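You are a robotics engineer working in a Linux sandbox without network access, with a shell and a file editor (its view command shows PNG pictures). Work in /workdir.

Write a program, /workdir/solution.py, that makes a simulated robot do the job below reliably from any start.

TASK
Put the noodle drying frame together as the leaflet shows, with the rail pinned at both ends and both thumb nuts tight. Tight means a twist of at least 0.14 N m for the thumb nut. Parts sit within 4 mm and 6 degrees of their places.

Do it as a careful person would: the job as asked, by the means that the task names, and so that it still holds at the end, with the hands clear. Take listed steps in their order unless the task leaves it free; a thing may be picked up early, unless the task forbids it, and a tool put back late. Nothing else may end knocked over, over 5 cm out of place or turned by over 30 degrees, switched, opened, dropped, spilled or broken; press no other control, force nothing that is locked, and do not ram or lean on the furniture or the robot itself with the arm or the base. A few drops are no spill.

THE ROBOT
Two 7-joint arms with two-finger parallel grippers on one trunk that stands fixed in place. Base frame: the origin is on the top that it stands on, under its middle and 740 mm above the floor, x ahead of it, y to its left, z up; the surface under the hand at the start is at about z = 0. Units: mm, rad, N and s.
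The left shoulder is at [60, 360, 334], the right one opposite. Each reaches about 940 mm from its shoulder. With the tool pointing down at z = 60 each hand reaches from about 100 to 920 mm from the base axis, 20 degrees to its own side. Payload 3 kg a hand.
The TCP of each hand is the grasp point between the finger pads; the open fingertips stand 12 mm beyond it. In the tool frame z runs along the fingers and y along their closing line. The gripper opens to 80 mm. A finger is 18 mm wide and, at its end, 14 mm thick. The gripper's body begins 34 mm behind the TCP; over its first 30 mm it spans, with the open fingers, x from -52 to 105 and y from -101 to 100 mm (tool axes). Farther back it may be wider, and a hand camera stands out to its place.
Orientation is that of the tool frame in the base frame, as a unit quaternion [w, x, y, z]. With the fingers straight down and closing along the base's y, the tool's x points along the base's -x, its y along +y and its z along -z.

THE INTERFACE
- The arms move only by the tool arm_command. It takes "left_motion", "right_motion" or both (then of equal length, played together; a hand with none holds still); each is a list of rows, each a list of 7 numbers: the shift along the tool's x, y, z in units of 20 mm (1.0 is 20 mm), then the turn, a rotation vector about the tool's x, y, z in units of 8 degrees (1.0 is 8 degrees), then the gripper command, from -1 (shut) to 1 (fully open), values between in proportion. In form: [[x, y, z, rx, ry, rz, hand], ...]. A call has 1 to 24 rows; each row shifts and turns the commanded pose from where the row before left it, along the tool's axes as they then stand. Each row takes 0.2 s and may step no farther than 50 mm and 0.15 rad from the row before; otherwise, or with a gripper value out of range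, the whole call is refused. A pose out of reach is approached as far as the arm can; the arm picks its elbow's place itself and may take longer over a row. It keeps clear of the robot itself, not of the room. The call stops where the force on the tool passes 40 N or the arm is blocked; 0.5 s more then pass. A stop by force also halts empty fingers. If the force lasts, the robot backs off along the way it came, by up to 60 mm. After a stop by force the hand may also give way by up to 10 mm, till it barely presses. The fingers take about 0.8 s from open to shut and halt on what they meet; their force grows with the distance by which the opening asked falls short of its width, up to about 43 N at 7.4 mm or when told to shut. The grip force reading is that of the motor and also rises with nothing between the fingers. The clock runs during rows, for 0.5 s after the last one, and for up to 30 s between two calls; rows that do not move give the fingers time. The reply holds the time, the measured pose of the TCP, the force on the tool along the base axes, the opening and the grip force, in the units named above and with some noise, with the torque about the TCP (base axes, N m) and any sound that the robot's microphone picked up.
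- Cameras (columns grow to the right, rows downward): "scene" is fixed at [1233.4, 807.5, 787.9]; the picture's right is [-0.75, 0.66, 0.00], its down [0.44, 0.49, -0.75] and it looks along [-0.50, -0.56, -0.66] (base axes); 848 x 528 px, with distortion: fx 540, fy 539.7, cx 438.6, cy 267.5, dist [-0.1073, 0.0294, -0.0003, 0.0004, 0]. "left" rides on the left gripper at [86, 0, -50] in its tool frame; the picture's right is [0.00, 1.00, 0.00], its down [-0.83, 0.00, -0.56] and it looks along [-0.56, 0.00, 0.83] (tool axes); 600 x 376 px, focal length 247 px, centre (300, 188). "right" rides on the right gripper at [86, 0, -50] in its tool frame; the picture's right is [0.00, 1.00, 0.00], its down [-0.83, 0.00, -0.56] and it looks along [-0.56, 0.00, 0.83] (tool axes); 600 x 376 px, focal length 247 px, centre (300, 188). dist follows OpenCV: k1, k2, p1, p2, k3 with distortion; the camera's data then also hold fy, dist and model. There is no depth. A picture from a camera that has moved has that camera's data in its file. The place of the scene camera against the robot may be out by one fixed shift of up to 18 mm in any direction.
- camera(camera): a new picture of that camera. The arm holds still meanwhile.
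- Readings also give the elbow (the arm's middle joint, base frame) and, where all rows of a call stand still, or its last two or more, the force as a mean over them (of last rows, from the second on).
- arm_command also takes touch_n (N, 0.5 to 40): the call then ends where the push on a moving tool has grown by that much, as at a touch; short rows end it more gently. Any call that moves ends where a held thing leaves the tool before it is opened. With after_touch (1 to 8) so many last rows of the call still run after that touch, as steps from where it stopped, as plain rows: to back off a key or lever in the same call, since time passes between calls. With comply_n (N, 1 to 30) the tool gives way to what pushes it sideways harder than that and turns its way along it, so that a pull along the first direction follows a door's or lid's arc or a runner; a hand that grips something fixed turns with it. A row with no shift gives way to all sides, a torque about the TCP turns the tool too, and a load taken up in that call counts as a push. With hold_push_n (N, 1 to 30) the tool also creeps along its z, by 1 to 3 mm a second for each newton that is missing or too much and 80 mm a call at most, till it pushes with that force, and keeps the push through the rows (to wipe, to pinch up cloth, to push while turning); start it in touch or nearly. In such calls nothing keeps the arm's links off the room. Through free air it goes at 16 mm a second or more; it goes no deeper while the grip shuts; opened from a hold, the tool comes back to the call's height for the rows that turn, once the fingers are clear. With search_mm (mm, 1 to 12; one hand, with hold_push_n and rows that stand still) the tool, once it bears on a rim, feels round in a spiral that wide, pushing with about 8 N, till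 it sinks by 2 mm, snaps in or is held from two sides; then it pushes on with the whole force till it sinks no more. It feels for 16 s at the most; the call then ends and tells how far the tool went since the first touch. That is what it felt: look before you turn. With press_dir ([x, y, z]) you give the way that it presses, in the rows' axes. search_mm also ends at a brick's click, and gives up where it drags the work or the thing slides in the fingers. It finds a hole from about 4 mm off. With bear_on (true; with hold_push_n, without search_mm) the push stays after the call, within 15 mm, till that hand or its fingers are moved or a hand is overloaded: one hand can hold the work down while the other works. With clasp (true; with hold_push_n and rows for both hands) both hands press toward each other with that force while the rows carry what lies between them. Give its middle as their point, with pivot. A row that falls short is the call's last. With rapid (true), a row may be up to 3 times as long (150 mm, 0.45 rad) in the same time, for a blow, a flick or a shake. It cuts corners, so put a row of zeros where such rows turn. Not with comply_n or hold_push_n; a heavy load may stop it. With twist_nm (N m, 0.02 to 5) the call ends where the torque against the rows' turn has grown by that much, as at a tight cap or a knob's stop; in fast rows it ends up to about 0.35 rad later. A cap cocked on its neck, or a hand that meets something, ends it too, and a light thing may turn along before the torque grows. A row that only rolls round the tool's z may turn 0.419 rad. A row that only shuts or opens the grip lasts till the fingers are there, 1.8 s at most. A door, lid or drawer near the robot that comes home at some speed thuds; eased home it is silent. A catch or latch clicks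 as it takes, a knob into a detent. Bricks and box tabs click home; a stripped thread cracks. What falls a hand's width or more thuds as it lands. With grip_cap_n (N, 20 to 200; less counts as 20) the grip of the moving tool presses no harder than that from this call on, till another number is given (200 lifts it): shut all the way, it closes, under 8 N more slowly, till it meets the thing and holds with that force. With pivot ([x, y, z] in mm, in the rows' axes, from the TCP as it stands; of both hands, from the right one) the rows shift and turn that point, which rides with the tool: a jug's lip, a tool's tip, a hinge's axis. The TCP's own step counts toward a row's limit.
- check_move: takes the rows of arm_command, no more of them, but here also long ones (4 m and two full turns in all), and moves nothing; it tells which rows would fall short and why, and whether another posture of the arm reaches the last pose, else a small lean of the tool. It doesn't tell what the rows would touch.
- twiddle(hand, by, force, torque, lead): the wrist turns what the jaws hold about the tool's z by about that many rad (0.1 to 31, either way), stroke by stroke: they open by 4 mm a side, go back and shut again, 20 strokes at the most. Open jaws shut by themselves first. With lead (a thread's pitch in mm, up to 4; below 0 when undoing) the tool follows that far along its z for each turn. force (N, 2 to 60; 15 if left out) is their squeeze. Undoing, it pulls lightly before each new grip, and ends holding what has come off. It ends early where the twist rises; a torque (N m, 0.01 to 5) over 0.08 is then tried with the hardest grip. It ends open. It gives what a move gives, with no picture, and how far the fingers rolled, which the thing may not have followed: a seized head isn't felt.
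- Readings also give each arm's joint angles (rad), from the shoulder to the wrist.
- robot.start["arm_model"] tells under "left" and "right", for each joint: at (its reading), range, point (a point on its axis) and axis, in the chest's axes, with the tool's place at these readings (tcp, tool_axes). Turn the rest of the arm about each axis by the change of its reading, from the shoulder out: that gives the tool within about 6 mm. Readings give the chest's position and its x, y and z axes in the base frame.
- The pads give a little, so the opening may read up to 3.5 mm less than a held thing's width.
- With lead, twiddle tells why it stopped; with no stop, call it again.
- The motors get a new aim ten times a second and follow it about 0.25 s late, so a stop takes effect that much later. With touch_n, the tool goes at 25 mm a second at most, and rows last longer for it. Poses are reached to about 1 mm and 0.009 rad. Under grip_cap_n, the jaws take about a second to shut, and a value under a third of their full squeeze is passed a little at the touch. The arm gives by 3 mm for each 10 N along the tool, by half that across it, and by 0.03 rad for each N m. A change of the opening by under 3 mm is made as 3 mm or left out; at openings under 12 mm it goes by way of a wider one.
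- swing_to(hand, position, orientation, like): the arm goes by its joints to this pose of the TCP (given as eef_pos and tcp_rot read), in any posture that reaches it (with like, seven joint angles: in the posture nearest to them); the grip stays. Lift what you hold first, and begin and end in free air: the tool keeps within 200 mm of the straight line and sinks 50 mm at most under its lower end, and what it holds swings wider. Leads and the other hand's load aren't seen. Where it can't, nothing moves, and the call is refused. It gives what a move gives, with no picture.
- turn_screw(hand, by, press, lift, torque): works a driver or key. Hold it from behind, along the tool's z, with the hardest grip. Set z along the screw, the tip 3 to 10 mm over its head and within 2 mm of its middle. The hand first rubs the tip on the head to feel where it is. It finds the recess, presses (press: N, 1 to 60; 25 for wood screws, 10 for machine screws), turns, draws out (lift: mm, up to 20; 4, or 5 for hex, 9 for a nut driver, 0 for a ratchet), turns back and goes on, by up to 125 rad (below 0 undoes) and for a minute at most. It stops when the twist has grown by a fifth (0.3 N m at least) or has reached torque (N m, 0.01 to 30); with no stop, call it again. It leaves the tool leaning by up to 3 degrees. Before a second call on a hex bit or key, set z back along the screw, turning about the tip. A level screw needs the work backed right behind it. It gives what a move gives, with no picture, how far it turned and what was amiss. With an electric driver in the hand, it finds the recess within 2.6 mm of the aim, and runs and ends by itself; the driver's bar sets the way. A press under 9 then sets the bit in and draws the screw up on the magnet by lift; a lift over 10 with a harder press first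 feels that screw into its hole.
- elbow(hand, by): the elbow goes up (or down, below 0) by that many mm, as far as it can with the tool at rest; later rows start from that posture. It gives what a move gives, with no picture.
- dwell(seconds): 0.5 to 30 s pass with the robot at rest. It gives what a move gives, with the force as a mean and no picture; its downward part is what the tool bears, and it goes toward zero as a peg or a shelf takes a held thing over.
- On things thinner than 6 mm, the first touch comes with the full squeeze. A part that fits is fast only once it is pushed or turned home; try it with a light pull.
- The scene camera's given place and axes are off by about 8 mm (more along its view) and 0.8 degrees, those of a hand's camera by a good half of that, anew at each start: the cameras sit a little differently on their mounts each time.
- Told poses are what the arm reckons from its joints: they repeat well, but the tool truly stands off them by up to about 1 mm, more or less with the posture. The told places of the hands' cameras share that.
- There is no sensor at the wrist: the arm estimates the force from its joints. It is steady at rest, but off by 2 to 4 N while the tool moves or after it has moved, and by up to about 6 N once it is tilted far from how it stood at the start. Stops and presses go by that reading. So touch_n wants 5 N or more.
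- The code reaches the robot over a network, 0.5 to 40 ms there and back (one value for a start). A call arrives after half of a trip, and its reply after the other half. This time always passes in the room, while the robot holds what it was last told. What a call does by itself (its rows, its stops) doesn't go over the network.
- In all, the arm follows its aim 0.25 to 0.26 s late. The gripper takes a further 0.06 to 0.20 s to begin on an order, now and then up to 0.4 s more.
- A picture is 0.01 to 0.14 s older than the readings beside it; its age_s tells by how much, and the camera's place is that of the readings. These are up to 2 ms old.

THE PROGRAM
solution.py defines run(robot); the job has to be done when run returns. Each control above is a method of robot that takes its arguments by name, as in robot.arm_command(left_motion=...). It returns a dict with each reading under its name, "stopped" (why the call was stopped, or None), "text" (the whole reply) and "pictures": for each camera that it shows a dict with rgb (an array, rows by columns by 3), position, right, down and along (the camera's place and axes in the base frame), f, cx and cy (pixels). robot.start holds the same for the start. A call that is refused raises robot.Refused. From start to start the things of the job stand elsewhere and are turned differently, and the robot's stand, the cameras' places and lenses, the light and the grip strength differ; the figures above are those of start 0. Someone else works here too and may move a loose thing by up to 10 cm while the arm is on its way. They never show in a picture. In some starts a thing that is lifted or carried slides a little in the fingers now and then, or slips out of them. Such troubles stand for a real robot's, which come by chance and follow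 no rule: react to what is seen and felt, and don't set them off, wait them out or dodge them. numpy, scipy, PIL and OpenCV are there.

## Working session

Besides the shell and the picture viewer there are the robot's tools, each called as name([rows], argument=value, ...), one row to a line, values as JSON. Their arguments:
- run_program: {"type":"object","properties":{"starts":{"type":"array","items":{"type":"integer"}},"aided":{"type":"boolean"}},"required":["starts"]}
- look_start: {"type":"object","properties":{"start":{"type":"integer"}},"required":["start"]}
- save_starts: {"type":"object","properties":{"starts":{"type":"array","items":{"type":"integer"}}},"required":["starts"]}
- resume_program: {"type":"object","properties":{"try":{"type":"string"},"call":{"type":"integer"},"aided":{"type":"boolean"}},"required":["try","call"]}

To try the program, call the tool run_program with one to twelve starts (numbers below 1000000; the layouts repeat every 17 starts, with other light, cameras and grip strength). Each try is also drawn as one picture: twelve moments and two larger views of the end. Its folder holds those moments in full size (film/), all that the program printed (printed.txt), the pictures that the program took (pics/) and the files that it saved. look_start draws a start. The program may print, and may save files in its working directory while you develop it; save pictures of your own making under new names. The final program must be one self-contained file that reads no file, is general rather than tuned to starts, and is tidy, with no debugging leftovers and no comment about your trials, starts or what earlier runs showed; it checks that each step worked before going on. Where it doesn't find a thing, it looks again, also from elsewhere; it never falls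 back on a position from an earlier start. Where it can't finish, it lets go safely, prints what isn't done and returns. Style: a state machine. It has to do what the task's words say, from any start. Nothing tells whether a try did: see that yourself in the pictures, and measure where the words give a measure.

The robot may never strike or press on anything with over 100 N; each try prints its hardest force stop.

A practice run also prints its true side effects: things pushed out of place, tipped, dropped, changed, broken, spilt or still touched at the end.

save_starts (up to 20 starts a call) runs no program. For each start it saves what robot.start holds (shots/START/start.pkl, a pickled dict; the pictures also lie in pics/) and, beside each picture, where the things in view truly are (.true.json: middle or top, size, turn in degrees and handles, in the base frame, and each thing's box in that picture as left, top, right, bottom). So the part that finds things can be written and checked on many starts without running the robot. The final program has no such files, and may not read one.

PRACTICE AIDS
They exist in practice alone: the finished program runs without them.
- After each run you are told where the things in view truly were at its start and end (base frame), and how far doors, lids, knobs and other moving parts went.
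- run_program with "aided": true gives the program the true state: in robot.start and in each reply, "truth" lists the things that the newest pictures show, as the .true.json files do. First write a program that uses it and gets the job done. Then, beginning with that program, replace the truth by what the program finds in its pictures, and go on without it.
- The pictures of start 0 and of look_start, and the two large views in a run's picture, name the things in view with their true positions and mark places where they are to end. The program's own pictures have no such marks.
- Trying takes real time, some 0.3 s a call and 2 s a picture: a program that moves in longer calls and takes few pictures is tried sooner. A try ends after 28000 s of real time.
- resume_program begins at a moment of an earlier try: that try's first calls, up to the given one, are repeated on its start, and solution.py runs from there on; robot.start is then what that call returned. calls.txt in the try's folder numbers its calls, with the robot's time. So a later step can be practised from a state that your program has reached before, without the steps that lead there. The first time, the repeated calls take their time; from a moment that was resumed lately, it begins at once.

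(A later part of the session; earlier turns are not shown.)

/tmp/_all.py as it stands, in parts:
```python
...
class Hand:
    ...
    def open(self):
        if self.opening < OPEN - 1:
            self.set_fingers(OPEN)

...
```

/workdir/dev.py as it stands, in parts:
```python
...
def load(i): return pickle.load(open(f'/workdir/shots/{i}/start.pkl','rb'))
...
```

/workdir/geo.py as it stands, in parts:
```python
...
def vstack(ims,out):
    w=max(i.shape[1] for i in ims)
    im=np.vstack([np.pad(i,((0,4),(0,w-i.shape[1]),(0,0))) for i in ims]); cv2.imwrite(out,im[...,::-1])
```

run_program(starts=[1000,1001,1002,1003,1004,1005,1006,1007,1008,1009,1010,1011], aided=false)

```text
start 1000: the program ran to its end; ended at 1174 s after 637 calls; force stops 0; side effects: none; picture: runs/049_start1000/film.png
truly, at the start (base frame, mm): frame plank middle [582.0, 142.0, 14.0], turned 92.0 degrees; frame upright middle [734.0, 365.0, 8.0], turned -7.0 degrees; notched arm middle [568.0, 539.0, 11.0], turned 92.0 degrees; locking pin middle [885.0, 132.0, 24.0], turned -113.0 degrees; frame upright middle [658.0, 458.0, 8.0], turned 0.0 degrees; notched arm middle [617.0, 662.0, 11.0], turned 99.0 degrees; locking pin middle [751.0, 210.0, 24.0], turned -61.0 degrees; frame rail middle [687.0, 142.0, 10.0], turned 90.0 degrees; drying rod middle [706.0, -294.0, 16.0], turned -175.0 degrees; drying rod middle [702.0, -255.0, 16.0], turned -175.0 degrees; drying rod middle [698.0, -211.0, 16.0], turned -175.0 degrees; drying rod middle [694.0, -169.0, 16.0], turned -175.0 degrees; drying rod middle [690.0, -127.0, 16.0], turned -175.0 degrees; drying rod middle [686.0, -85.0, 16.0], turned -175.0 degrees; thumb nut middle [776.0, 14.0, 8.0], turned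 101.0 degrees; thumb nut middle [849.0, 68.0, 8.0], turned -87.0 degrees
truly, at the end (base frame, mm): frame plank middle [584.0, 143.0, 14.0], turned 92.0 degrees; frame upright middle [579.0, 258.0, 118.0], turned -88.0 degrees; notched arm middle [589.0, 28.0, 209.0], turned 92.0 degrees; locking pin middle [588.0, 9.0, 101.0], turned 24.0 degrees; frame upright middle [589.0, 28.0, 118.0], turned -89.0 degrees; notched arm middle [579.0, 258.0, 209.0], turned 92.0 degrees; frame rail middle [584.0, 142.0, 97.0], turned 92.0 degrees; drying rod middle [646.0, 145.0, 217.0], turned 92.0 degrees; drying rod middle [676.0, 147.0, 217.0], turned -87.0 degrees; drying rod middle [615.0, 144.0, 217.0], turned -88.0 degrees; drying rod middle [552.0, 141.0, 217.0], turned -88.0 degrees; drying rod middle [522.0, 139.0, 217.0], turned -88.0 degrees; drying rod middle [492.0, 138.0, 217.0], turned 92.0 degrees; thumb nut middle [589.0, 28.0, 228.0], turned 129.0 degrees; thumb nut middle [579.0, 258.0, 228.0], turned 36.0 degrees
Trouble: something has been moved.
The frame is together.

start 1001: the program ran to its end; ended at 1155 s after 612 calls; force stops 0; side effects: none; picture: runs/049_start1001/film.png
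truly, at the start (base frame, mm): frame plank middle [567.0, 77.0, 14.0], turned 83.0 degrees; frame upright middle [690.0, 277.0, 8.0], turned 5.0 degrees; notched arm middle [714.0, 439.0, 11.0], turned 88.0 degrees; locking pin middle [801.0, 123.0, 26.0], turned 63.0 degrees; frame upright middle [742.0, 365.0, 8.0], turned 5.0 degrees; notched arm middle [754.0, 504.0, 11.0], turned 99.0 degrees; locking pin middle [832.0, 279.0, 24.0], turned -2.0 degrees; frame rail middle [724.0, 66.0, 10.0], turned 90.0 degrees; drying rod middle [694.0, -350.0, 16.0], turned 177.0 degrees; drying rod middle [696.0, -310.0, 16.0], turned 177.0 degrees; drying rod middle [698.0, -266.0, 16.0], turned 177.0 degrees; drying rod middle [701.0, -224.0, 16.0], turned 177.0 degrees; drying rod middle [703.0, -182.0, 16.0], turned 177.0 degrees; drying rod middle [706.0, -140.0, 16.0], turned 177.0 degrees; thumb nut middle [827.0, -57.0, 8.0], turned -59.0 degrees; thumb nut middle [773.0, -54.0, 8.0], turned -119.0 degrees
truly, at the end (base frame, mm): frame plank middle [568.0, 77.0, 14.0], turned 83.0 degrees; frame upright middle [554.0, -37.0, 118.0], turned -98.0 degrees; notched arm middle [554.0, -37.0, 209.0], turned 83.0 degrees; locking pin middle [585.0, 209.0, 101.0], turned 38.0 degrees; frame upright middle [583.0, 191.0, 118.0], turned -98.0 degrees; notched arm middle [583.0, 191.0, 209.0], turned 83.0 degrees; locking pin middle [551.0, -56.0, 101.0], turned 158.0 degrees; frame rail middle [568.0, 77.0, 97.0], turned 83.0 degrees; drying rod middle [660.0, 66.0, 217.0], turned -97.0 degrees; drying rod middle [630.0, 69.0, 217.0], turned -97.0 degrees; drying rod middle [600.0, 72.0, 217.0], turned -97.0 degrees; drying rod middle [537.0, 80.0, 217.0], turned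 -97.0 degrees; drying rod middle [477.0, 87.0, 217.0], turned -97.0 degrees; drying rod middle [507.0, 83.0, 217.0], turned -97.0 degrees; thumb nut middle [583.0, 191.0, 228.0], turned -137.0 degrees; thumb nut middle [554.0, -37.0, 228.0], turned -98.0 degrees
The frame is together.

start 1002: the program ran to its end; ended at 1187 s after 642 calls; force stops 0; side effects: none; picture: runs/049_start1002/film.png
truly, at the start (base frame, mm): frame plank middle [597.0, 170.0, 14.0], turned 77.0 degrees; frame upright middle [739.0, 376.0, 8.0], turned 6.0 degrees; notched arm middle [730.0, 539.0, 11.0], turned 92.0 degrees; locking pin middle [787.0, 90.0, 24.0], turned -112.0 degrees; frame upright middle [675.0, 454.0, 8.0], turned 5.0 degrees; notched arm middle [742.0, 645.0, 11.0], turned 120.0 degrees; locking pin middle [803.0, 301.0, 24.0], turned 145.0 degrees; frame rail middle [750.0, 150.0, 10.0], turned 90.0 degrees; drying rod middle [649.0, -326.0, 16.0], turned 178.0 degrees; drying rod middle [650.0, -286.0, 16.0], turned 178.0 degrees; drying rod middle [652.0, -242.0, 16.0], turned 178.0 degrees; drying rod middle [653.0, -200.0, 16.0], turned 178.0 degrees; drying rod middle [655.0, -158.0, 16.0], turned 178.0 degrees; drying rod middle [656.0, -116.0, 16.0], turned 178.0 degrees; thumb nut middle [723.0, -43.0, 8.0], turned -82.0 degrees; thumb nut middle [836.0, 60.0, 8.0], turned 5.0 degrees
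truly, at the end (base frame, mm): frame plank middle [598.0, 170.0, 14.0], turned 77.0 degrees; frame upright middle [624.0, 282.0, 118.0], turned -104.0 degrees; notched arm middle [624.0, 282.0, 209.0], turned 76.0 degrees; locking pin middle [568.0, 39.0, 101.0], turned -95.0 degrees; frame upright middle [572.0, 58.0, 118.0], turned -103.0 degrees; notched arm middle [572.0, 58.0, 209.0], turned 77.0 degrees; frame rail middle [598.0, 170.0, 97.0], turned 77.0 degrees; drying rod middle [538.0, 185.0, 217.0], turned -103.0 degrees; drying rod middle [509.0, 191.0, 217.0], turned -103.0 degrees; drying rod middle [629.0, 163.0, 217.0], turned -103.0 degrees; drying rod middle [567.0, 178.0, 217.0], turned -103.0 degrees; drying rod middle [688.0, 150.0, 217.0], turned -103.0 degrees; drying rod middle [658.0, 156.0, 217.0], turned 77.0 degrees; thumb nut middle [572.0, 58.0, 228.0], turned -52.0 degrees; thumb nut middle [624.0, 282.0, 228.0], turned 98.0 degrees
The frame is together.

start 1003: the program ran to its end; ended at 1597 s after 885 calls; force stops 0; side effects: none; picture: runs/049_start1003/film.png
truly, at the start (base frame, mm): frame plank middle [641.0, 121.0, 14.0], turned 84.0 degrees; frame upright middle [718.0, 329.0, 8.0], turned 1.0 degrees; notched arm middle [669.0, 643.0, 11.0], turned 90.0 degrees; locking pin middle [787.0, 139.0, 9.0], turned -140.0 degrees; frame upright middle [710.0, 417.0, 8.0], turned 14.0 degrees; notched arm middle [657.0, 548.0, 11.0], turned 70.0 degrees; locking pin middle [833.0, 271.0, 24.0], turned -141.0 degrees; frame rail middle [750.0, 127.0, 10.0], turned 87.0 degrees; drying rod middle [611.0, -346.0, 16.0], turned 167.0 degrees; drying rod middle [620.0, -307.0, 16.0], turned 167.0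 degrees; drying rod middle [631.0, -264.0, 16.0], turned 167.0 degrees; drying rod middle [640.0, -223.0, 16.0], turned 167.0 degrees; drying rod middle [650.0, -182.0, 16.0], turned 167.0 degrees; drying rod middle [659.0, -141.0, 16.0], turned 167.0 degrees; thumb nut middle [870.0, 23.0, 8.0], turned 16.0 degrees; thumb nut middle [838.0, 87.0, 8.0], turned 0.0 degrees
truly, at the end (base frame, mm): frame plank middle [642.0, 120.0, 14.0], turned 84.0 degrees; frame upright middle [655.0, 235.0, 118.0], turned -96.0 degrees; notched arm middle [629.0, 6.0, 209.0], turned 83.0 degrees; locking pin middle [628.0, -11.0, 101.0], turned 27.0 degrees; frame upright middle [629.0, 6.0, 118.0], turned -97.0 degrees; notched arm middle [655.0, 235.0, 209.0], turned 83.0 degrees; locking pin middle [658.0, 255.0, 101.0], turned -175.0 degrees; frame rail middle [643.0, 122.0, 97.0], turned 83.0 degrees; drying rod middle [704.0, 113.0, 217.0], turned -97.0 degrees; drying rod middle [674.0, 116.0, 217.0], turned -97.0 degrees; drying rod middle [581.0, 126.0, 217.0], turned -97.0 degrees; drying rod middle [611.0, 125.0, 217.0], turned -97.0 degrees; drying rod middle [733.0, 109.0, 217.0], turned -97.0 degrees; drying rod middle [550.0, 131.0, 217.0], turned -96.0 degrees; thumb nut middle [629.0, 6.0, 228.0], turned 138.0 degrees; thumb nut middle [655.0, 235.0, 228.0], turned 131.0 degrees
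Trouble: the pin has slipped out of the fingers.
Trouble: the arm has slipped out of the fingers.
Trouble: the nut has slipped out of the fingers.
The frame is together.

start 1004: the program ran to its end; ended at 1238 s after 657 calls; force stops 0; side effects: none; picture: runs/049_start1004/film.png
truly, at the start (base frame, mm): frame plank middle [630.0, 128.0, 14.0], turned 84.0 degrees; frame upright middle [630.0, 364.0, 8.0], turned -6.0 degrees; notched arm middle [683.0, 531.0, 11.0], turned 98.0 degrees; locking pin middle [844.0, 123.0, 24.0], turned -23.0 degrees; frame upright middle [736.0, 450.0, 8.0], turned 1.0 degrees; notched arm middle [718.0, 643.0, 11.0], turned -103.0 degrees; locking pin middle [831.0, 294.0, 24.0], turned -75.0 degrees; frame rail middle [751.0, 101.0, 10.0], turned 87.0 degrees; drying rod middle [587.0, -319.0, 16.0], turned 179.0 degrees; drying rod middle [588.0, -279.0, 16.0], turned 179.0 degrees; drying rod middle [589.0, -235.0, 16.0], turned 179.0 degrees; drying rod middle [590.0, -193.0, 16.0], turned 179.0 degrees; drying rod middle [591.0, -151.0, 16.0], turned 179.0 degrees; drying rod middle [592.0, -109.0, 16.0], turned 179.0 degrees; thumb nut middle [836.0, -82.0, 8.0], turned 78.0 degrees; thumb nut middle [801.0, 71.0, 8.0], turned -14.0 degrees
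truly, at the end (base frame, mm): frame plank middle [631.0, 128.0, 14.0], turned 84.0 degrees; frame upright middle [619.0, 14.0, 118.0], turned -97.0 degrees; notched arm middle [619.0, 13.0, 209.0], turned 84.0 degrees; locking pin middle [617.0, -6.0, 101.0], turned 5.0 degrees; frame upright middle [643.0, 242.0, 118.0], turned -96.0 degrees; notched arm middle [643.0, 242.0, 209.0], turned -96.0 degrees; locking pin middle [645.0, 260.0, 101.0], turned -91.0 degrees; frame rail middle [631.0, 127.0, 97.0], turned 84.0 degrees; drying rod middle [600.0, 132.0, 217.0], turned -96.0 degrees; drying rod middle [569.0, 135.0, 217.0], turned -96.0 degrees; drying rod middle [663.0, 125.0, 217.0], turned -96.0 degrees; drying rod middle [694.0, 121.0, 217.0], turned -96.0 degrees; drying rod middle [723.0, 119.0, 217.0], turned -96.0 degrees; drying rod middle [539.0, 136.0, 217.0], turned 84.0 degrees; thumb nut middle [619.0, 14.0, 228.0], turned 87.0 degrees; thumb nut middle [643.0, 242.0, 228.0], turned 55.0 degrees
The frame is together.

start 1005: the program ran to its end; ended at 1251 s after 667 calls; force stops 0; side effects: none; picture: runs/049_start1005/film.png
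truly, at the start (base frame, mm): frame plank middle [645.0, 156.0, 14.0], turned 82.0 degrees; frame upright middle [691.0, 377.0, 8.0], turned 0.0 degrees; notched arm middle [739.0, 521.0, 11.0], turned -87.0 degrees; locking pin middle [817.0, 202.0, 26.0], turned 90.0 degrees; frame upright middle [690.0, 448.0, 8.0], turned 3.0 degrees; notched arm middle [617.0, 631.0, 11.0], turned 87.0 degrees; locking pin middle [850.0, 311.0, 24.0], turned 171.0 degrees; frame rail middle [762.0, 149.0, 10.0], turned 87.0 degrees; drying rod middle [691.0, -308.0, 16.0], turned 175.0 degrees; drying rod middle [694.0, -268.0, 16.0], turned 175.0 degrees; drying rod middle [699.0, -224.0, 16.0], turned 175.0 degrees; drying rod middle [703.0, -183.0, 16.0], turned 175.0 degrees; drying rod middle [707.0, -141.0, 16.0], turned 175.0 degrees; drying rod middle [711.0, -99.0, 16.0], turned 175.0 degrees; thumb nut middle [747.0, -43.0, 8.0], turned -110.0 degrees; thumb nut middle [833.0, 67.0, 8.0], turned -143.0 degrees
truly, at the end (base frame, mm): frame plank middle [645.0, 156.0, 14.0], turned 82.0 degrees; frame upright middle [661.0, 270.0, 118.0], turned -98.0 degrees; notched arm middle [629.0, 42.0, 209.0], turned -98.0 degrees; locking pin middle [625.0, 24.0, 101.0], turned -98.0 degrees; frame upright middle [629.0, 42.0, 118.0], turned -98.0 degrees; notched arm middle [661.0, 271.0, 209.0], turned 82.0 degrees; locking pin middle [663.0, 289.0, 101.0], turned 135.0 degrees; frame rail middle [645.0, 157.0, 97.0], turned 82.0 degrees; drying rod middle [677.0, 150.0, 217.0], turned 82.0 degrees; drying rod middle [614.0, 162.0, 217.0], turned -98.0 degrees; drying rod middle [584.0, 166.0, 217.0], turned -98.0 degrees; drying rod middle [736.0, 145.0, 217.0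], turned -98.0 degrees; drying rod middle [706.0, 148.0, 217.0], turned -98.0 degrees; drying rod middle [554.0, 169.0, 217.0], turned -98.0 degrees; thumb nut middle [629.0, 42.0, 228.0], turned -116.0 degrees; thumb nut middle [661.0, 270.0, 228.0], turned -51.0 degrees
Trouble: the rod has slipped out of the fingers.
The frame is together.

start 1006: the program ran to its end; ended at 1147 s after 605 calls; force stops 0; side effects: none; picture: runs/049_start1006/film.png
truly, at the start (base frame, mm): frame plank middle [563.0, 115.0, 14.0], turned -94.0 degrees; frame upright middle [735.0, 324.0, 8.0], turned 4.0 degrees; notched arm middle [648.0, 491.0, 11.0], turned 81.0 degrees; locking pin middle [811.0, 72.0, 24.0], turned -95.0 degrees; frame upright middle [705.0, 407.0, 8.0], turned -1.0 degrees; notched arm middle [736.0, 644.0, 11.0], turned -25.0 degrees; locking pin middle [807.0, 256.0, 24.0], turned 110.0 degrees; frame rail middle [729.0, 111.0, 10.0], turned -94.0 degrees; drying rod middle [635.0, -354.0, 16.0], turned 167.0 degrees; drying rod middle [643.0, -315.0, 16.0], turned 167.0 degrees; drying rod middle [653.0, -272.0, 16.0], turned 167.0 degrees; drying rod middle [662.0, -231.0, 16.0], turned 167.0 degrees; drying rod middle [671.0, -190.0, 16.0], turned 167.0 degrees; drying rod middle [681.0, -149.0, 16.0], turned 167.0 degrees; thumb nut middle [814.0, -42.0, 8.0], turned 158.0 degrees; thumb nut middle [830.0, 15.0, 8.0], turned -40.0 degrees
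truly, at the end (base frame, mm): frame plank middle [565.0, 114.0, 14.0], turned -94.0 degrees; frame upright middle [573.0, 229.0, 118.0], turned -95.0 degrees; notched arm middle [573.0, 229.0, 209.0], turned 86.0 degrees; frame upright middle [556.0, -1.0, 118.0], turned -94.0 degrees; notched arm middle [556.0, -1.0, 209.0], turned -94.0 degrees; locking pin middle [554.0, -20.0, 101.0], turned -93.0 degrees; frame rail middle [564.0, 113.0, 97.0], turned -94.0 degrees; drying rod middle [533.0, 116.0, 217.0], turned -94.0 degrees; drying rod middle [503.0, 117.0, 217.0], turned -94.0 degrees; drying rod middle [597.0, 112.0, 217.0], turned -94.0 degrees; drying rod middle [656.0, 107.0, 217.0], turned -94.0 degrees; drying rod middle [626.0, 109.0, 217.0], turned -94.0 degrees; drying rod middle [472.0, 120.0, 217.0], turned -94.0 degrees; thumb nut middle [556.0, -1.0, 228.0], turned 33.0 degrees; thumb nut middle [573.0, 229.0, 228.0], turned 36.0 degrees
The frame is together.

start 1007: the program ran to its end; ended at 1349 s after 738 calls; force stops 0; side effects: none; picture: runs/049_start1007/film.png
truly, at the start (base frame, mm): frame plank middle [385.0, -127.0, 14.0], turned -84.0 degrees; frame upright middle [439.0, 116.0, 8.0], turned 13.0 degrees; notched arm middle [420.0, 272.0, 11.0], turned 90.0 degrees; locking pin middle [519.0, 45.0, 24.0], turned -21.0 degrees; frame upright middle [447.0, 207.0, 8.0], turned 6.0 degrees; notched arm middle [288.0, 415.0, 11.0], turned 105.0 degrees; locking pin middle [598.0, 114.0, 24.0], turned -104.0 degrees; frame rail middle [502.0, -160.0, 10.0], turned 90.0 degrees; drying rod middle [425.0, -568.0, 16.0], turned -179.0 degrees; drying rod middle [424.0, -529.0, 16.0], turned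 -179.0 degrees; drying rod middle [423.0, -485.0, 16.0], turned -179.0 degrees; drying rod middle [422.0, -443.0, 16.0], turned -179.0 degrees; drying rod middle [421.0, -401.0, 16.0], turned -179.0 degrees; drying rod middle [420.0, -359.0, 16.0], turned -179.0 degrees; thumb nut middle [583.0, -216.0, 8.0], turned 2.0 degrees; thumb nut middle [584.0, -148.0, 8.0], turned -72.0 degrees
truly, at the end (base frame, mm): frame plank middle [386.0, -127.0, 14.0], turned -84.0 degrees; frame upright middle [397.0, -241.0, 118.0], turned -85.0 degrees; notched arm middle [375.0, -11.0, 209.0], turned -84.0 degrees; locking pin middle [373.0, 7.0, 101.0], turned 157.0 degrees; frame upright middle [374.0, -12.0, 118.0], turned -84.0 degrees; notched arm middle [397.0, -241.0, 209.0], turned -84.0 degrees; frame rail middle [386.0, -126.0, 97.0], turned -84.0 degrees; drying rod middle [447.0, -120.0, 217.0], turned -84.0 degrees; drying rod middle [418.0, -121.0, 217.0], turned -84.0 degrees; drying rod middle [354.0, -128.0, 217.0], turned -84.0 degrees; drying rod middle [477.0, -118.0, 217.0], turned 96.0 degrees; drying rod middle [324.0, -131.0, 217.0], turned -84.0 degrees; drying rod middle [294.0, -136.0, 217.0], turned -84.0 degrees; thumb nut middle [374.0, -12.0, 228.0], turned 21.0 degrees; thumb nut middle [397.0, -241.0, 228.0], turned -97.0 degrees
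Trouble: no clear way for the right arm.
The frame is together.

start 1008: the program ran to its end; ended at 1329 s after 713 calls; force stops 0; side effects: none; picture: runs/049_start1008/film.png
truly, at the start (base frame, mm): frame plank middle [591.0, 135.0, 14.0], turned 104.0 degrees; frame upright middle [687.0, 360.0, 8.0], turned 9.0 degrees; notched arm middle [843.0, 459.0, 11.0], turned -176.0 degrees; locking pin middle [777.0, 270.0, 24.0], turned 166.0 degrees; frame upright middle [660.0, 474.0, 8.0], turned 0.0 degrees; notched arm middle [631.0, 707.0, 11.0], turned -165.0 degrees; locking pin middle [879.0, 316.0, 24.0], turned -168.0 degrees; frame rail middle [726.0, 143.0, 10.0], turned 87.0 degrees; drying rod middle [646.0, -307.0, 16.0], turned 169.0 degrees; drying rod middle [654.0, -268.0, 16.0], turned 169.0 degrees; drying rod middle [662.0, -225.0, 16.0], turned 169.0 degrees; drying rod middle [671.0, -183.0, 16.0], turned 169.0 degrees; drying rod middle [679.0, -142.0, 16.0], turned 169.0 degrees; drying rod middle [687.0, -101.0, 16.0], turned 169.0 degrees; thumb nut middle [778.0, 138.0, 8.0], turned -87.0 degrees; thumb nut middle [803.0, 59.0, 8.0], turned 100.0 degrees
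truly, at the end (base frame, mm): frame plank middle [592.0, 135.0, 14.0], turned 104.0 degrees; frame upright middle [621.0, 24.0, 118.0], turned -76.0 degrees; notched arm middle [563.0, 248.0, 209.0], turned 104.0 degrees; locking pin middle [559.0, 264.0, 101.0], turned 177.0 degrees; frame upright middle [564.0, 247.0, 118.0], turned -76.0 degrees; notched arm middle [621.0, 24.0, 209.0], turned 104.0 degrees; locking pin middle [626.0, 4.0, 101.0], turned 39.0 degrees; frame rail middle [593.0, 133.0, 97.0], turned 104.0 degrees; drying rod middle [623.0, 144.0, 217.0], turned 104.0 degrees; drying rod middle [533.0, 120.0, 217.0], turned -76.0 degrees; drying rod middle [681.0, 158.0, 217.0], turned 105.0 degrees; drying rod middle [652.0, 151.0, 217.0], turned -76.0 degrees; drying rod middle [561.0, 128.0, 217.0], turned 104.0 degrees; drying rod middle [503.0, 113.0, 217.0], turned 104.0 degrees; thumb nut middle [564.0, 247.0, 228.0], turned -78.0 degrees; thumb nut middle [621.0, 24.0, 228.0], turned 159.0 degrees
The frame is together.

start 1009: the program ran to its end; ended at 1272 s after 689 calls; force stops 0; side effects: none; picture: runs/049_start1009/film.png
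truly, at the start (base frame, mm): frame plank middle [643.0, 164.0, 14.0], turned 97.0 degrees; frame upright middle [672.0, 366.0, 8.0], turned 5.0 degrees; notched arm middle [682.0, 545.0, 11.0], turned 95.0 degrees; locking pin middle [860.0, 127.0, 24.0], turned 61.0 degrees; frame upright middle [703.0, 453.0, 8.0], turned -3.0 degrees; notched arm middle [523.0, 675.0, 11.0], turned -136.0 degrees; locking pin middle [813.0, 303.0, 24.0], turned 20.0 degrees; frame rail middle [755.0, 142.0, 10.0], turned 89.0 degrees; drying rod middle [657.0, -324.0, 16.0], turned 178.0 degrees; drying rod middle [659.0, -284.0, 16.0], turned 178.0 degrees; drying rod middle [661.0, -240.0, 16.0], turned 178.0 degrees; drying rod middle [663.0, -198.0, 16.0], turned 178.0 degrees; drying rod middle [665.0, -156.0, 16.0], turned 178.0 degrees; drying rod middle [666.0, -114.0, 16.0], turned 178.0 degrees; thumb nut middle [822.0, -23.0, 8.0], turned 51.0 degrees; thumb nut middle [806.0, 98.0, 8.0], turned 103.0 degrees
truly, at the end (base frame, mm): frame plank middle [643.0, 164.0, 14.0], turned 97.0 degrees; frame upright middle [628.0, 278.0, 118.0], turned -83.0 degrees; notched arm middle [658.0, 50.0, 209.0], turned 97.0 degrees; locking pin middle [660.0, 30.0, 101.0], turned 112.0 degrees; frame upright middle [658.0, 50.0, 118.0], turned -83.0 degrees; notched arm middle [628.0, 278.0, 209.0], turned 97.0 degrees; frame rail middle [643.0, 163.0, 97.0], turned 97.0 degrees; drying rod middle [552.0, 151.0, 217.0], turned -83.0 degrees; drying rod middle [612.0, 157.0, 217.0], turned 97.0 degrees; drying rod middle [705.0, 170.0, 217.0], turned 97.0 degrees; drying rod middle [582.0, 154.0, 217.0], turned -83.0 degrees; drying rod middle [675.0, 168.0, 217.0], turned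 -83.0 degrees; drying rod middle [735.0, 175.0, 217.0], turned -83.0 degrees; thumb nut middle [628.0, 278.0, 228.0], turned -19.0 degrees; thumb nut middle [658.0, 50.0, 228.0], turned 154.0 degrees
Trouble: the upright does not lie as it was thought to.
The frame is together.

start 1010: the program ran to its end; ended at 1351 s after 724 calls; force stops 0; side effects: none; picture: runs/049_start1010/film.png
truly, at the start (base frame, mm): frame plank middle [642.0, 236.0, 14.0], turned 95.0 degrees; frame upright middle [706.0, 456.0, 8.0], turned 8.0 degrees; notched arm middle [563.0, 627.0, 11.0], turned -87.0 degrees; locking pin middle [834.0, 284.0, 26.0], turned 88.0 degrees; frame upright middle [663.0, 536.0, 8.0], turned -1.0 degrees; notched arm middle [743.0, 758.0, 11.0], turned -51.0 degrees; locking pin middle [850.0, 431.0, 24.0], turned -169.0 degrees; frame rail middle [743.0, 231.0, 10.0], turned 89.0 degrees; drying rod middle [660.0, -216.0, 16.0], turned 164.0 degrees; drying rod middle [671.0, -178.0, 16.0], turned 164.0 degrees; drying rod middle [684.0, -136.0, 16.0], turned 164.0 degrees; drying rod middle [696.0, -95.0, 16.0], turned 164.0 degrees; drying rod middle [708.0, -55.0, 16.0], turned 164.0 degrees; drying rod middle [720.0, -15.0, 16.0], turned 164.0 degrees; thumb nut middle [790.0, 115.0, 8.0], turned 39.0 degrees; thumb nut middle [833.0, 179.0, 8.0], turned -165.0 degrees
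truly, at the end (base frame, mm): frame plank middle [643.0, 236.0, 14.0], turned 95.0 degrees; frame upright middle [633.0, 351.0, 118.0], turned -86.0 degrees; notched arm middle [651.0, 121.0, 209.0], turned -86.0 degrees; locking pin middle [653.0, 104.0, 101.0], turned -101.0 degrees; frame upright middle [651.0, 121.0, 118.0], turned -85.0 degrees; notched arm middle [634.0, 351.0, 209.0], turned -86.0 degrees; locking pin middle [631.0, 371.0, 101.0], turned 158.0 degrees; frame rail middle [642.0, 238.0, 97.0], turned -85.0 degrees; drying rod middle [581.0, 233.0, 217.0], turned 94.0 degrees; drying rod middle [611.0, 235.0, 217.0], turned -86.0 degrees; drying rod middle [675.0, 240.0, 217.0], turned -86.0 degrees; drying rod middle [734.0, 244.0, 217.0], turned -86.0 degrees; drying rod middle [705.0, 242.0, 217.0], turned -86.0 degrees; drying rod middle [550.0, 229.0, 217.0], turned 94.0 degrees; thumb nut middle [651.0, 121.0, 228.0], turned 43.0 degrees; thumb nut middle [633.0, 351.0, 228.0], turned -125.0 degrees
Trouble: the upright has slipped out of the fingers.
Trouble: the upright has slipped out of the fingers.
The frame is together.

start 1011: the program ran to its end; ended at 1219 s after 666 calls; force stops 0; side effects: none; picture: runs/049_start1011/film.png
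truly, at the start (base frame, mm): frame plank middle [623.0, 222.0, 14.0], turned 98.0 degrees; frame upright middle [690.0, 470.0, 8.0], turned 3.0 degrees; notched arm middle [649.0, 626.0, 11.0], turned 88.0 degrees; locking pin middle [832.0, 237.0, 24.0], turned 133.0 degrees; frame upright middle [711.0, 539.0, 8.0], turned 3.0 degrees; notched arm middle [619.0, 743.0, 11.0], turned -86.0 degrees; locking pin middle [858.0, 438.0, 24.0], turned 147.0 degrees; frame rail middle [745.0, 251.0, 10.0], turned 92.0 degrees; drying rod middle [714.0, -210.0, 16.0], turned -167.0 degrees; drying rod middle [705.0, -171.0, 16.0], turned -167.0 degrees; drying rod middle [696.0, -128.0, 16.0], turned -167.0 degrees; drying rod middle [686.0, -87.0, 16.0], turned -167.0 degrees; drying rod middle [677.0, -46.0, 16.0], turned -167.0 degrees; drying rod middle [668.0, -5.0, 16.0], turned -167.0 degrees; thumb nut middle [820.0, 77.0, 8.0], turned -46.0 degrees; thumb nut middle [860.0, 169.0, 8.0], turned -103.0 degrees
truly, at the end (base frame, mm): frame plank middle [623.0, 223.0, 14.0], turned 98.0 degrees; frame upright middle [638.0, 109.0, 118.0], turned -82.0 degrees; notched arm middle [606.0, 337.0, 209.0], turned 98.0 degrees; locking pin middle [641.0, 89.0, 101.0], turned -55.0 degrees; frame upright middle [607.0, 337.0, 118.0], turned -82.0 degrees; notched arm middle [638.0, 108.0, 209.0], turned -82.0 degrees; locking pin middle [604.0, 354.0, 101.0], turned 105.0 degrees; frame rail middle [623.0, 221.0, 97.0], turned 98.0 degrees; drying rod middle [562.0, 213.0, 217.0], turned 98.0 degrees; drying rod middle [532.0, 210.0, 217.0], turned -82.0 degrees; drying rod middle [683.0, 232.0, 217.0], turned -82.0 degrees; drying rod middle [713.0, 237.0,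 217.0], turned -82.0 degrees; drying rod middle [654.0, 227.0, 217.0], turned -82.0 degrees; drying rod middle [591.0, 218.0, 217.0], turned -82.0 degrees; thumb nut middle [638.0, 109.0, 228.0], turned 1.0 degrees; thumb nut middle [607.0, 337.0, 228.0], turned 170.0 degrees
The frame is together.
```

```bash
cd /workdir; cat > t9_.py <<'E'
import numpy as np
D={
1000:((584,143,92),[(579,258,-88),(589,28,-89)],[(589,28,92),(579,258,92)],[(588,9)],(584,142,92),[(646,145,92),(676,147,-87),(615,144,-88),(552,141,-88),(522,139,-88),(492,138,92)],[(589,28),(579,258)]),
1001:((568,77,83),[(554,-37,-98),(583,191,-98)],[(554,-37,83),(583,191,83)],[(585,209),(551,-56)],(568,77,83),[(660,66,-97),(630,69,-97),(600,72,-97),(537,80,-97),(477,87,-97),(507,83,-97)],[(583,191),(554,-37)]),
1002:((598,170,77),[(624,282,-104),(572,58,-103)],[(624,282,76),(572,58,77)],[(568,39)],(598,170,77),[(538,185,-103),(509,191,-103),(629,163,-103),(567,178,-103),(688,150,-103),(658,156,77)],[(572,58),(624,282)]),
1003:((642,120,84),[(655,235,-96),(629,6,-97)],[(629,6,83),(655,235,83)],[(628,-11),(658,255)],(643,122,83),[(704,113,-97),(674,116,-97),(581,126,-97),(611,125,-97),(733,109,-97),(550,131,-96)],[(629,6),(655,235)]),
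1004:((631,128,84),[(619,14,-97),(643,242,-96)],[(619,13,84),(643,242,-96)],[(617,-6),(645,260)],(631,127,84),[(600,132,-96),(569,135,-96),(663,125,-96),(694,121,-96),(723,119,-96),(539,136,84)],[(619,14),(643,242)]),
1005:((645,156,82),[(661,270,-98),(629,42,-98)],[(629,42,-98),(661,271,82)],[(625,24),(663,289)],(645,157,82),[(677,150,82),(614,162,-98),(584,166,-98),(736,145,-98),(706,148,-98),(554,169,-98)],[(629,42),(661,270)]),
1006:((565,114,-94),[(573,229,-95),(556,-1,-94)],[(573,229,86),(556,-1,-94)],[(554,-20)],(564,113,-94),[(533,116,-94),(503,117,-94),(597,112,-94),(656,107,-94),(626,109,-94),(472,120,-94)],[(556,-1),(573,229)]),
1007:((386,-127,-84),[(397,-241,-85),(374,-12,-84)],[(375,-11,-84),(397,-241,-84)],[(373,7)],(386,-126,-84),[(447,-120,-84),(418,-121,-84),(354,-128,-84),(477,-118,96),(324,-131,-84),(294,-136,-84)],[(374,-12),(397,-241)]),
1008:((592,135,104),[(621,24,-76),(564,247,-76)],[(563,248,104),(621,24,104)],[(559,264),(626,4)],(593,133,104),[(623,144,104),(533,120,-76),(681,158,105),(652,151,-76),(561,128,104),(503,113,104)],[(564,247),(621,24)]),
1009:((643,164,97),[(628,278,-83),(658,50,-83)],[(658,50,97),(628,278,97)],[(660,30)],(643,163,97),[(552,151,-83),(612,157,97),(705,170,97),(582,154,-83),(675,168,-83),(735,175,-83)],[(628,278),(658,50)]),
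1010:((643,236,95),[(633,351,-86),(651,121,-85)],[(651,121,-86),(634,351,-86)],[(653,104),(631,371)],(642,238,-85),[(581,233,94),(611,235,-86),(675,240,-86),(734,244,-86),(705,242,-86),(550,229,94)],[(651,121),(633,351)]),
1011:((623,223,98),[(638,109,-82),(607,337,-82)],[(606,337,98),(638,108,-82)],[(641,89),(604,354)],(623,221,98),[(562,213,98),(532,210,-82),(683,232,-82),(713,237,-82),(654,227,-82),(591,218,-82)],[(638,109),(607,337)]),
}
for s,(pl,up,arm,pin,rail,rod,nut) in D.items():
    a=np.radians(pl[2]); R=np.array([[np.cos(a),np.sin(a)],[-np.sin(a),np.cos(a)]])
    def err(ps,goals): return max(min(np.linalg.norm(R@(np.array(p[:2])-pl[:2])-g) for g in goals) for p in ps)
    ang=max(abs((p[2]-pl[2]+90)%180-90) for p in up+arm+[rail]+rod)
    e=[(116,0),(-116,0)]
    print(s,'upright %.1f arm %.1f pin %.1f rail %.1f rod %.1f nut %.1f angle %d'%(err(up,e),err(arm,e),err(pin,[(134,0),(-134,0)]),err([rail],[(0,0)]),err(rod,[(0,y) for y in(-92,-62,-32,32,62,92)]),err(nut,e),ang))
E
python3 t9_.py; grep -i twiddle runs/049_start1000/calls.txt | cut -c1-260; ls runs/049_start1000 runs/049_start1000/film; ls runs/049_start1000/pics | tail -12; for s in 1000 1001 1002 1003 1004 1005 1006 1007 1008 1009 1010 1011; do echo -n "$s:$(grep -ci twiddle runs/049_start$s/calls.txt) "; cmp -s solution.py runs/049_start$s/solution.py || echo DIFFERS; done
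```

```text
1000 upright 1.3 arm 1.3 pin 0.7 rail 1.0 rod 1.8 nut 1.3 angle 1
1001 upright 1.4 arm 1.4 pin 1.2 rail 0.0 rod 1.6 nut 1.4 angle 1
1002 upright 1.0 arm 1.0 pin 0.5 rail 0.0 rod 1.1 nut 1.0 angle 1
1003 upright 1.6 arm 1.6 pin 2.6 rail 2.2 rod 1.8 nut 1.6 angle 1
1004 upright 1.4 arm 1.4 pin 1.3 rail 1.0 rod 1.7 nut 1.4 angle 1
1005 upright 0.9 arm 0.9 pin 1.5 rail 1.0 rod 1.8 nut 0.9 angle 0
1006 upright 1.2 arm 1.2 pin 1.7 rail 1.4 rod 1.3 nut 1.2 angle 1
1007 upright 1.8 arm 1.8 pin 1.2 rail 1.0 rod 2.7 nut 1.8 angle 1
1008 upright 1.8 arm 1.8 pin 1.9 rail 2.2 rod 1.3 nut 1.8 angle 1
1009 upright 1.4 arm 1.4 pin 1.2 rail 1.0 rod 3.2 nut 1.4 angle 0
1010 upright 2.2 arm 2.2 pin 2.2 rail 2.2 rod 2.4 nut 2.2 angle 1
1011 upright 1.4 arm 1.2 pin 1.7 rail 2.0 rod 1.6 nut 1.4 angle 0
392 594.8 s twiddle
396 642.9 s twiddle
400 699.2 s twiddle
404 711.6 s twiddle
450 811.7 s twiddle
454 860.4 s twiddle
458 917.6 s twiddle
462 929.8 s twiddle
runs/049_start1000:
calls.txt
film
film.png
pics
printed.txt
solution.py

runs/049_start1000/film:
00_0s.png
01_170s.png
02_304s.png
03_404s.png
04_595s.png
05_729s.png
06_812s.png
07_930s.png
08_1022s.png
09_1099s.png
10_1135s.png
11_1174s.png
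652_right.json
652_right.png
659_right.json
659_right.png
660_scene.json
660_scene.png
662_right.json
662_right.png
666_right.json
666_right.png
667_scene.json
667_scene.png
1000:8 1001:10 1002:9 1003:9 1004:8 1005:10 1006:10 1007:9 1008:8 1009:9 1010:8 1011:9 
```

View /workdir/runs/049_start1007/film.png

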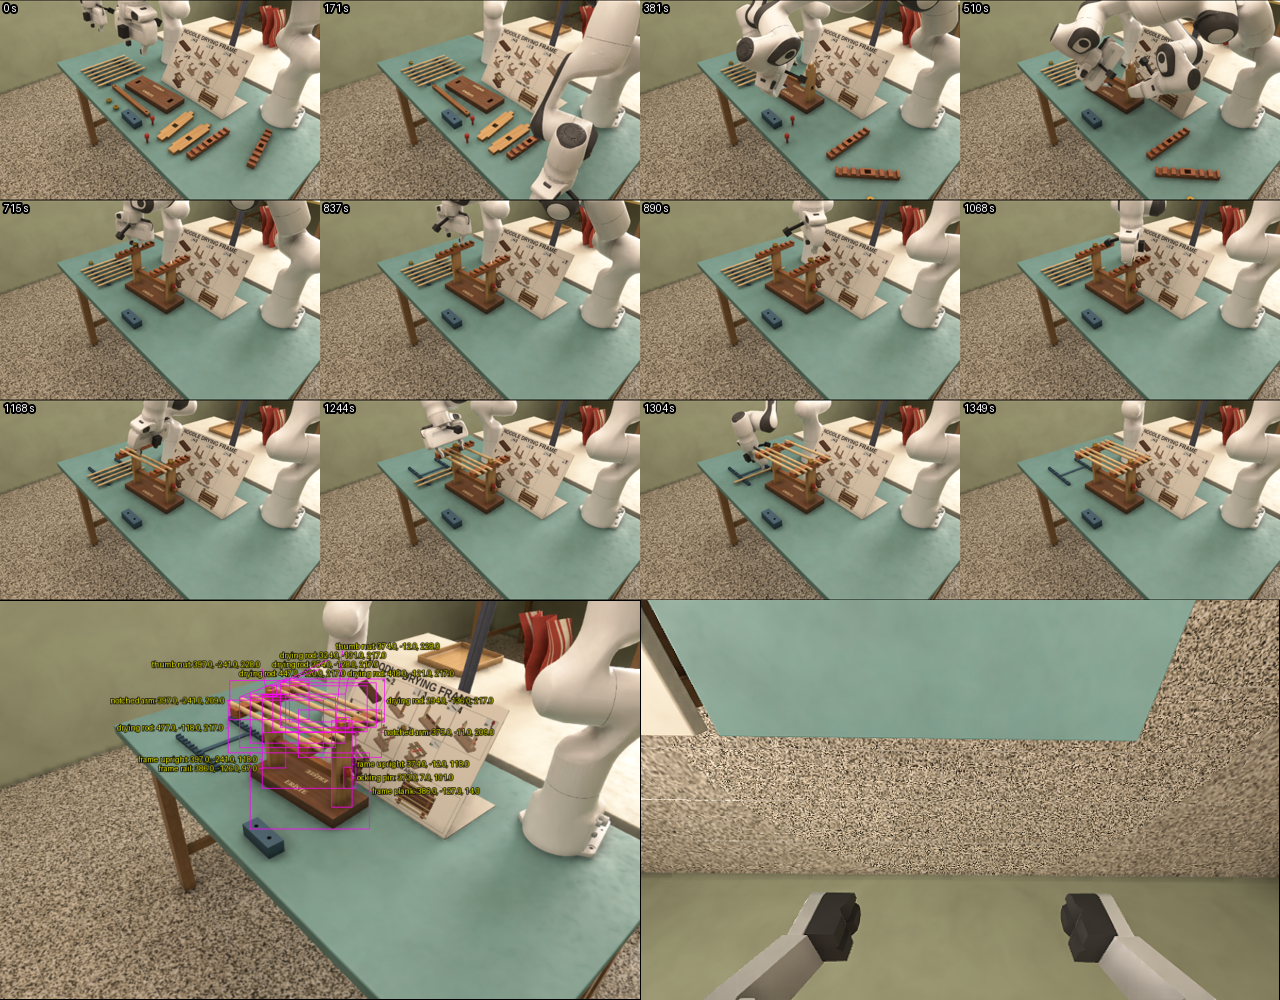

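```bash
cd /workdir; cat > t10_.py <<'E'
import glob,json,numpy as np,cv2
P={1000:(584,143,92),1002:(598,170,77),1006:(565,114,-94),1007:(386,-127,-84),1009:(643,164,97)}
rows=[]
for s,(x,y,a) in P.items():
    fs=[f for f in sorted(glob.glob(f'runs/049_start{s}/pics/*.png'),key=lambda f:int(f.split('/')[-1].split('_')[0])) if 'scene' not in f][-2:]
    row=[]
    for f in fs:
        c=json.load(open(f[:-3]+'json')); im=cv2.imread(f); u=np.array([np.cos(np.radians(a)),np.sin(np.radians(a)),0])
        ends=[np.array([x,y,112])+k*134*u for k in(1,-1)]; e=min(ends,key=lambda e:np.linalg.norm(e-c['position']))
        d=e-c['position']; z=d@c['along']; px=int(c['cx']+c['f']*(d@c['right'])/z); py=int(c['cy']+c['f']*(d@c['down'])/z)
        pad=cv2.copyMakeBorder(im,70,70,70,70,cv2.BORDER_CONSTANT); crop=cv2.resize(pad[py+10:py+130,px+10:px+130],(250,250),interpolation=cv2.INTER_CUBIC)
        cv2.putText(crop,f'{s} y={e[1]:.0f}',(4,18),0,0.6,(255,255,255),2); row.append(crop); print(s,f,e.round())
    rows.append(np.vstack(row))
cv2.imwrite('v/pins.png',np.hstack(rows))
E
python3 t10_.py
```

```text
1000 runs/049_start1000/pics/662_right.png [589.   9. 112.]
1000 runs/049_start1000/pics/666_right.png [579. 277. 112.]
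1002 runs/049_start1002/pics/666_right.png [568.  39. 112.]
1002 runs/049_start1002/pics/671_right.png [628. 301. 112.]
1006 runs/049_start1006/pics/627_right.png [556. -20. 112.]
1006 runs/049_start1006/pics/631_right.png [574. 248. 112.]
1007 runs/049_start1007/pics/762_right.png [ 400. -260.  112.]
1007 runs/049_start1007/pics/767_right.png [372.   6. 112.]
1009 runs/049_start1009/pics/713_right.png [659.  31. 112.]
1009 runs/049_start1009/pics/717_right.png [627. 297. 112.]
```

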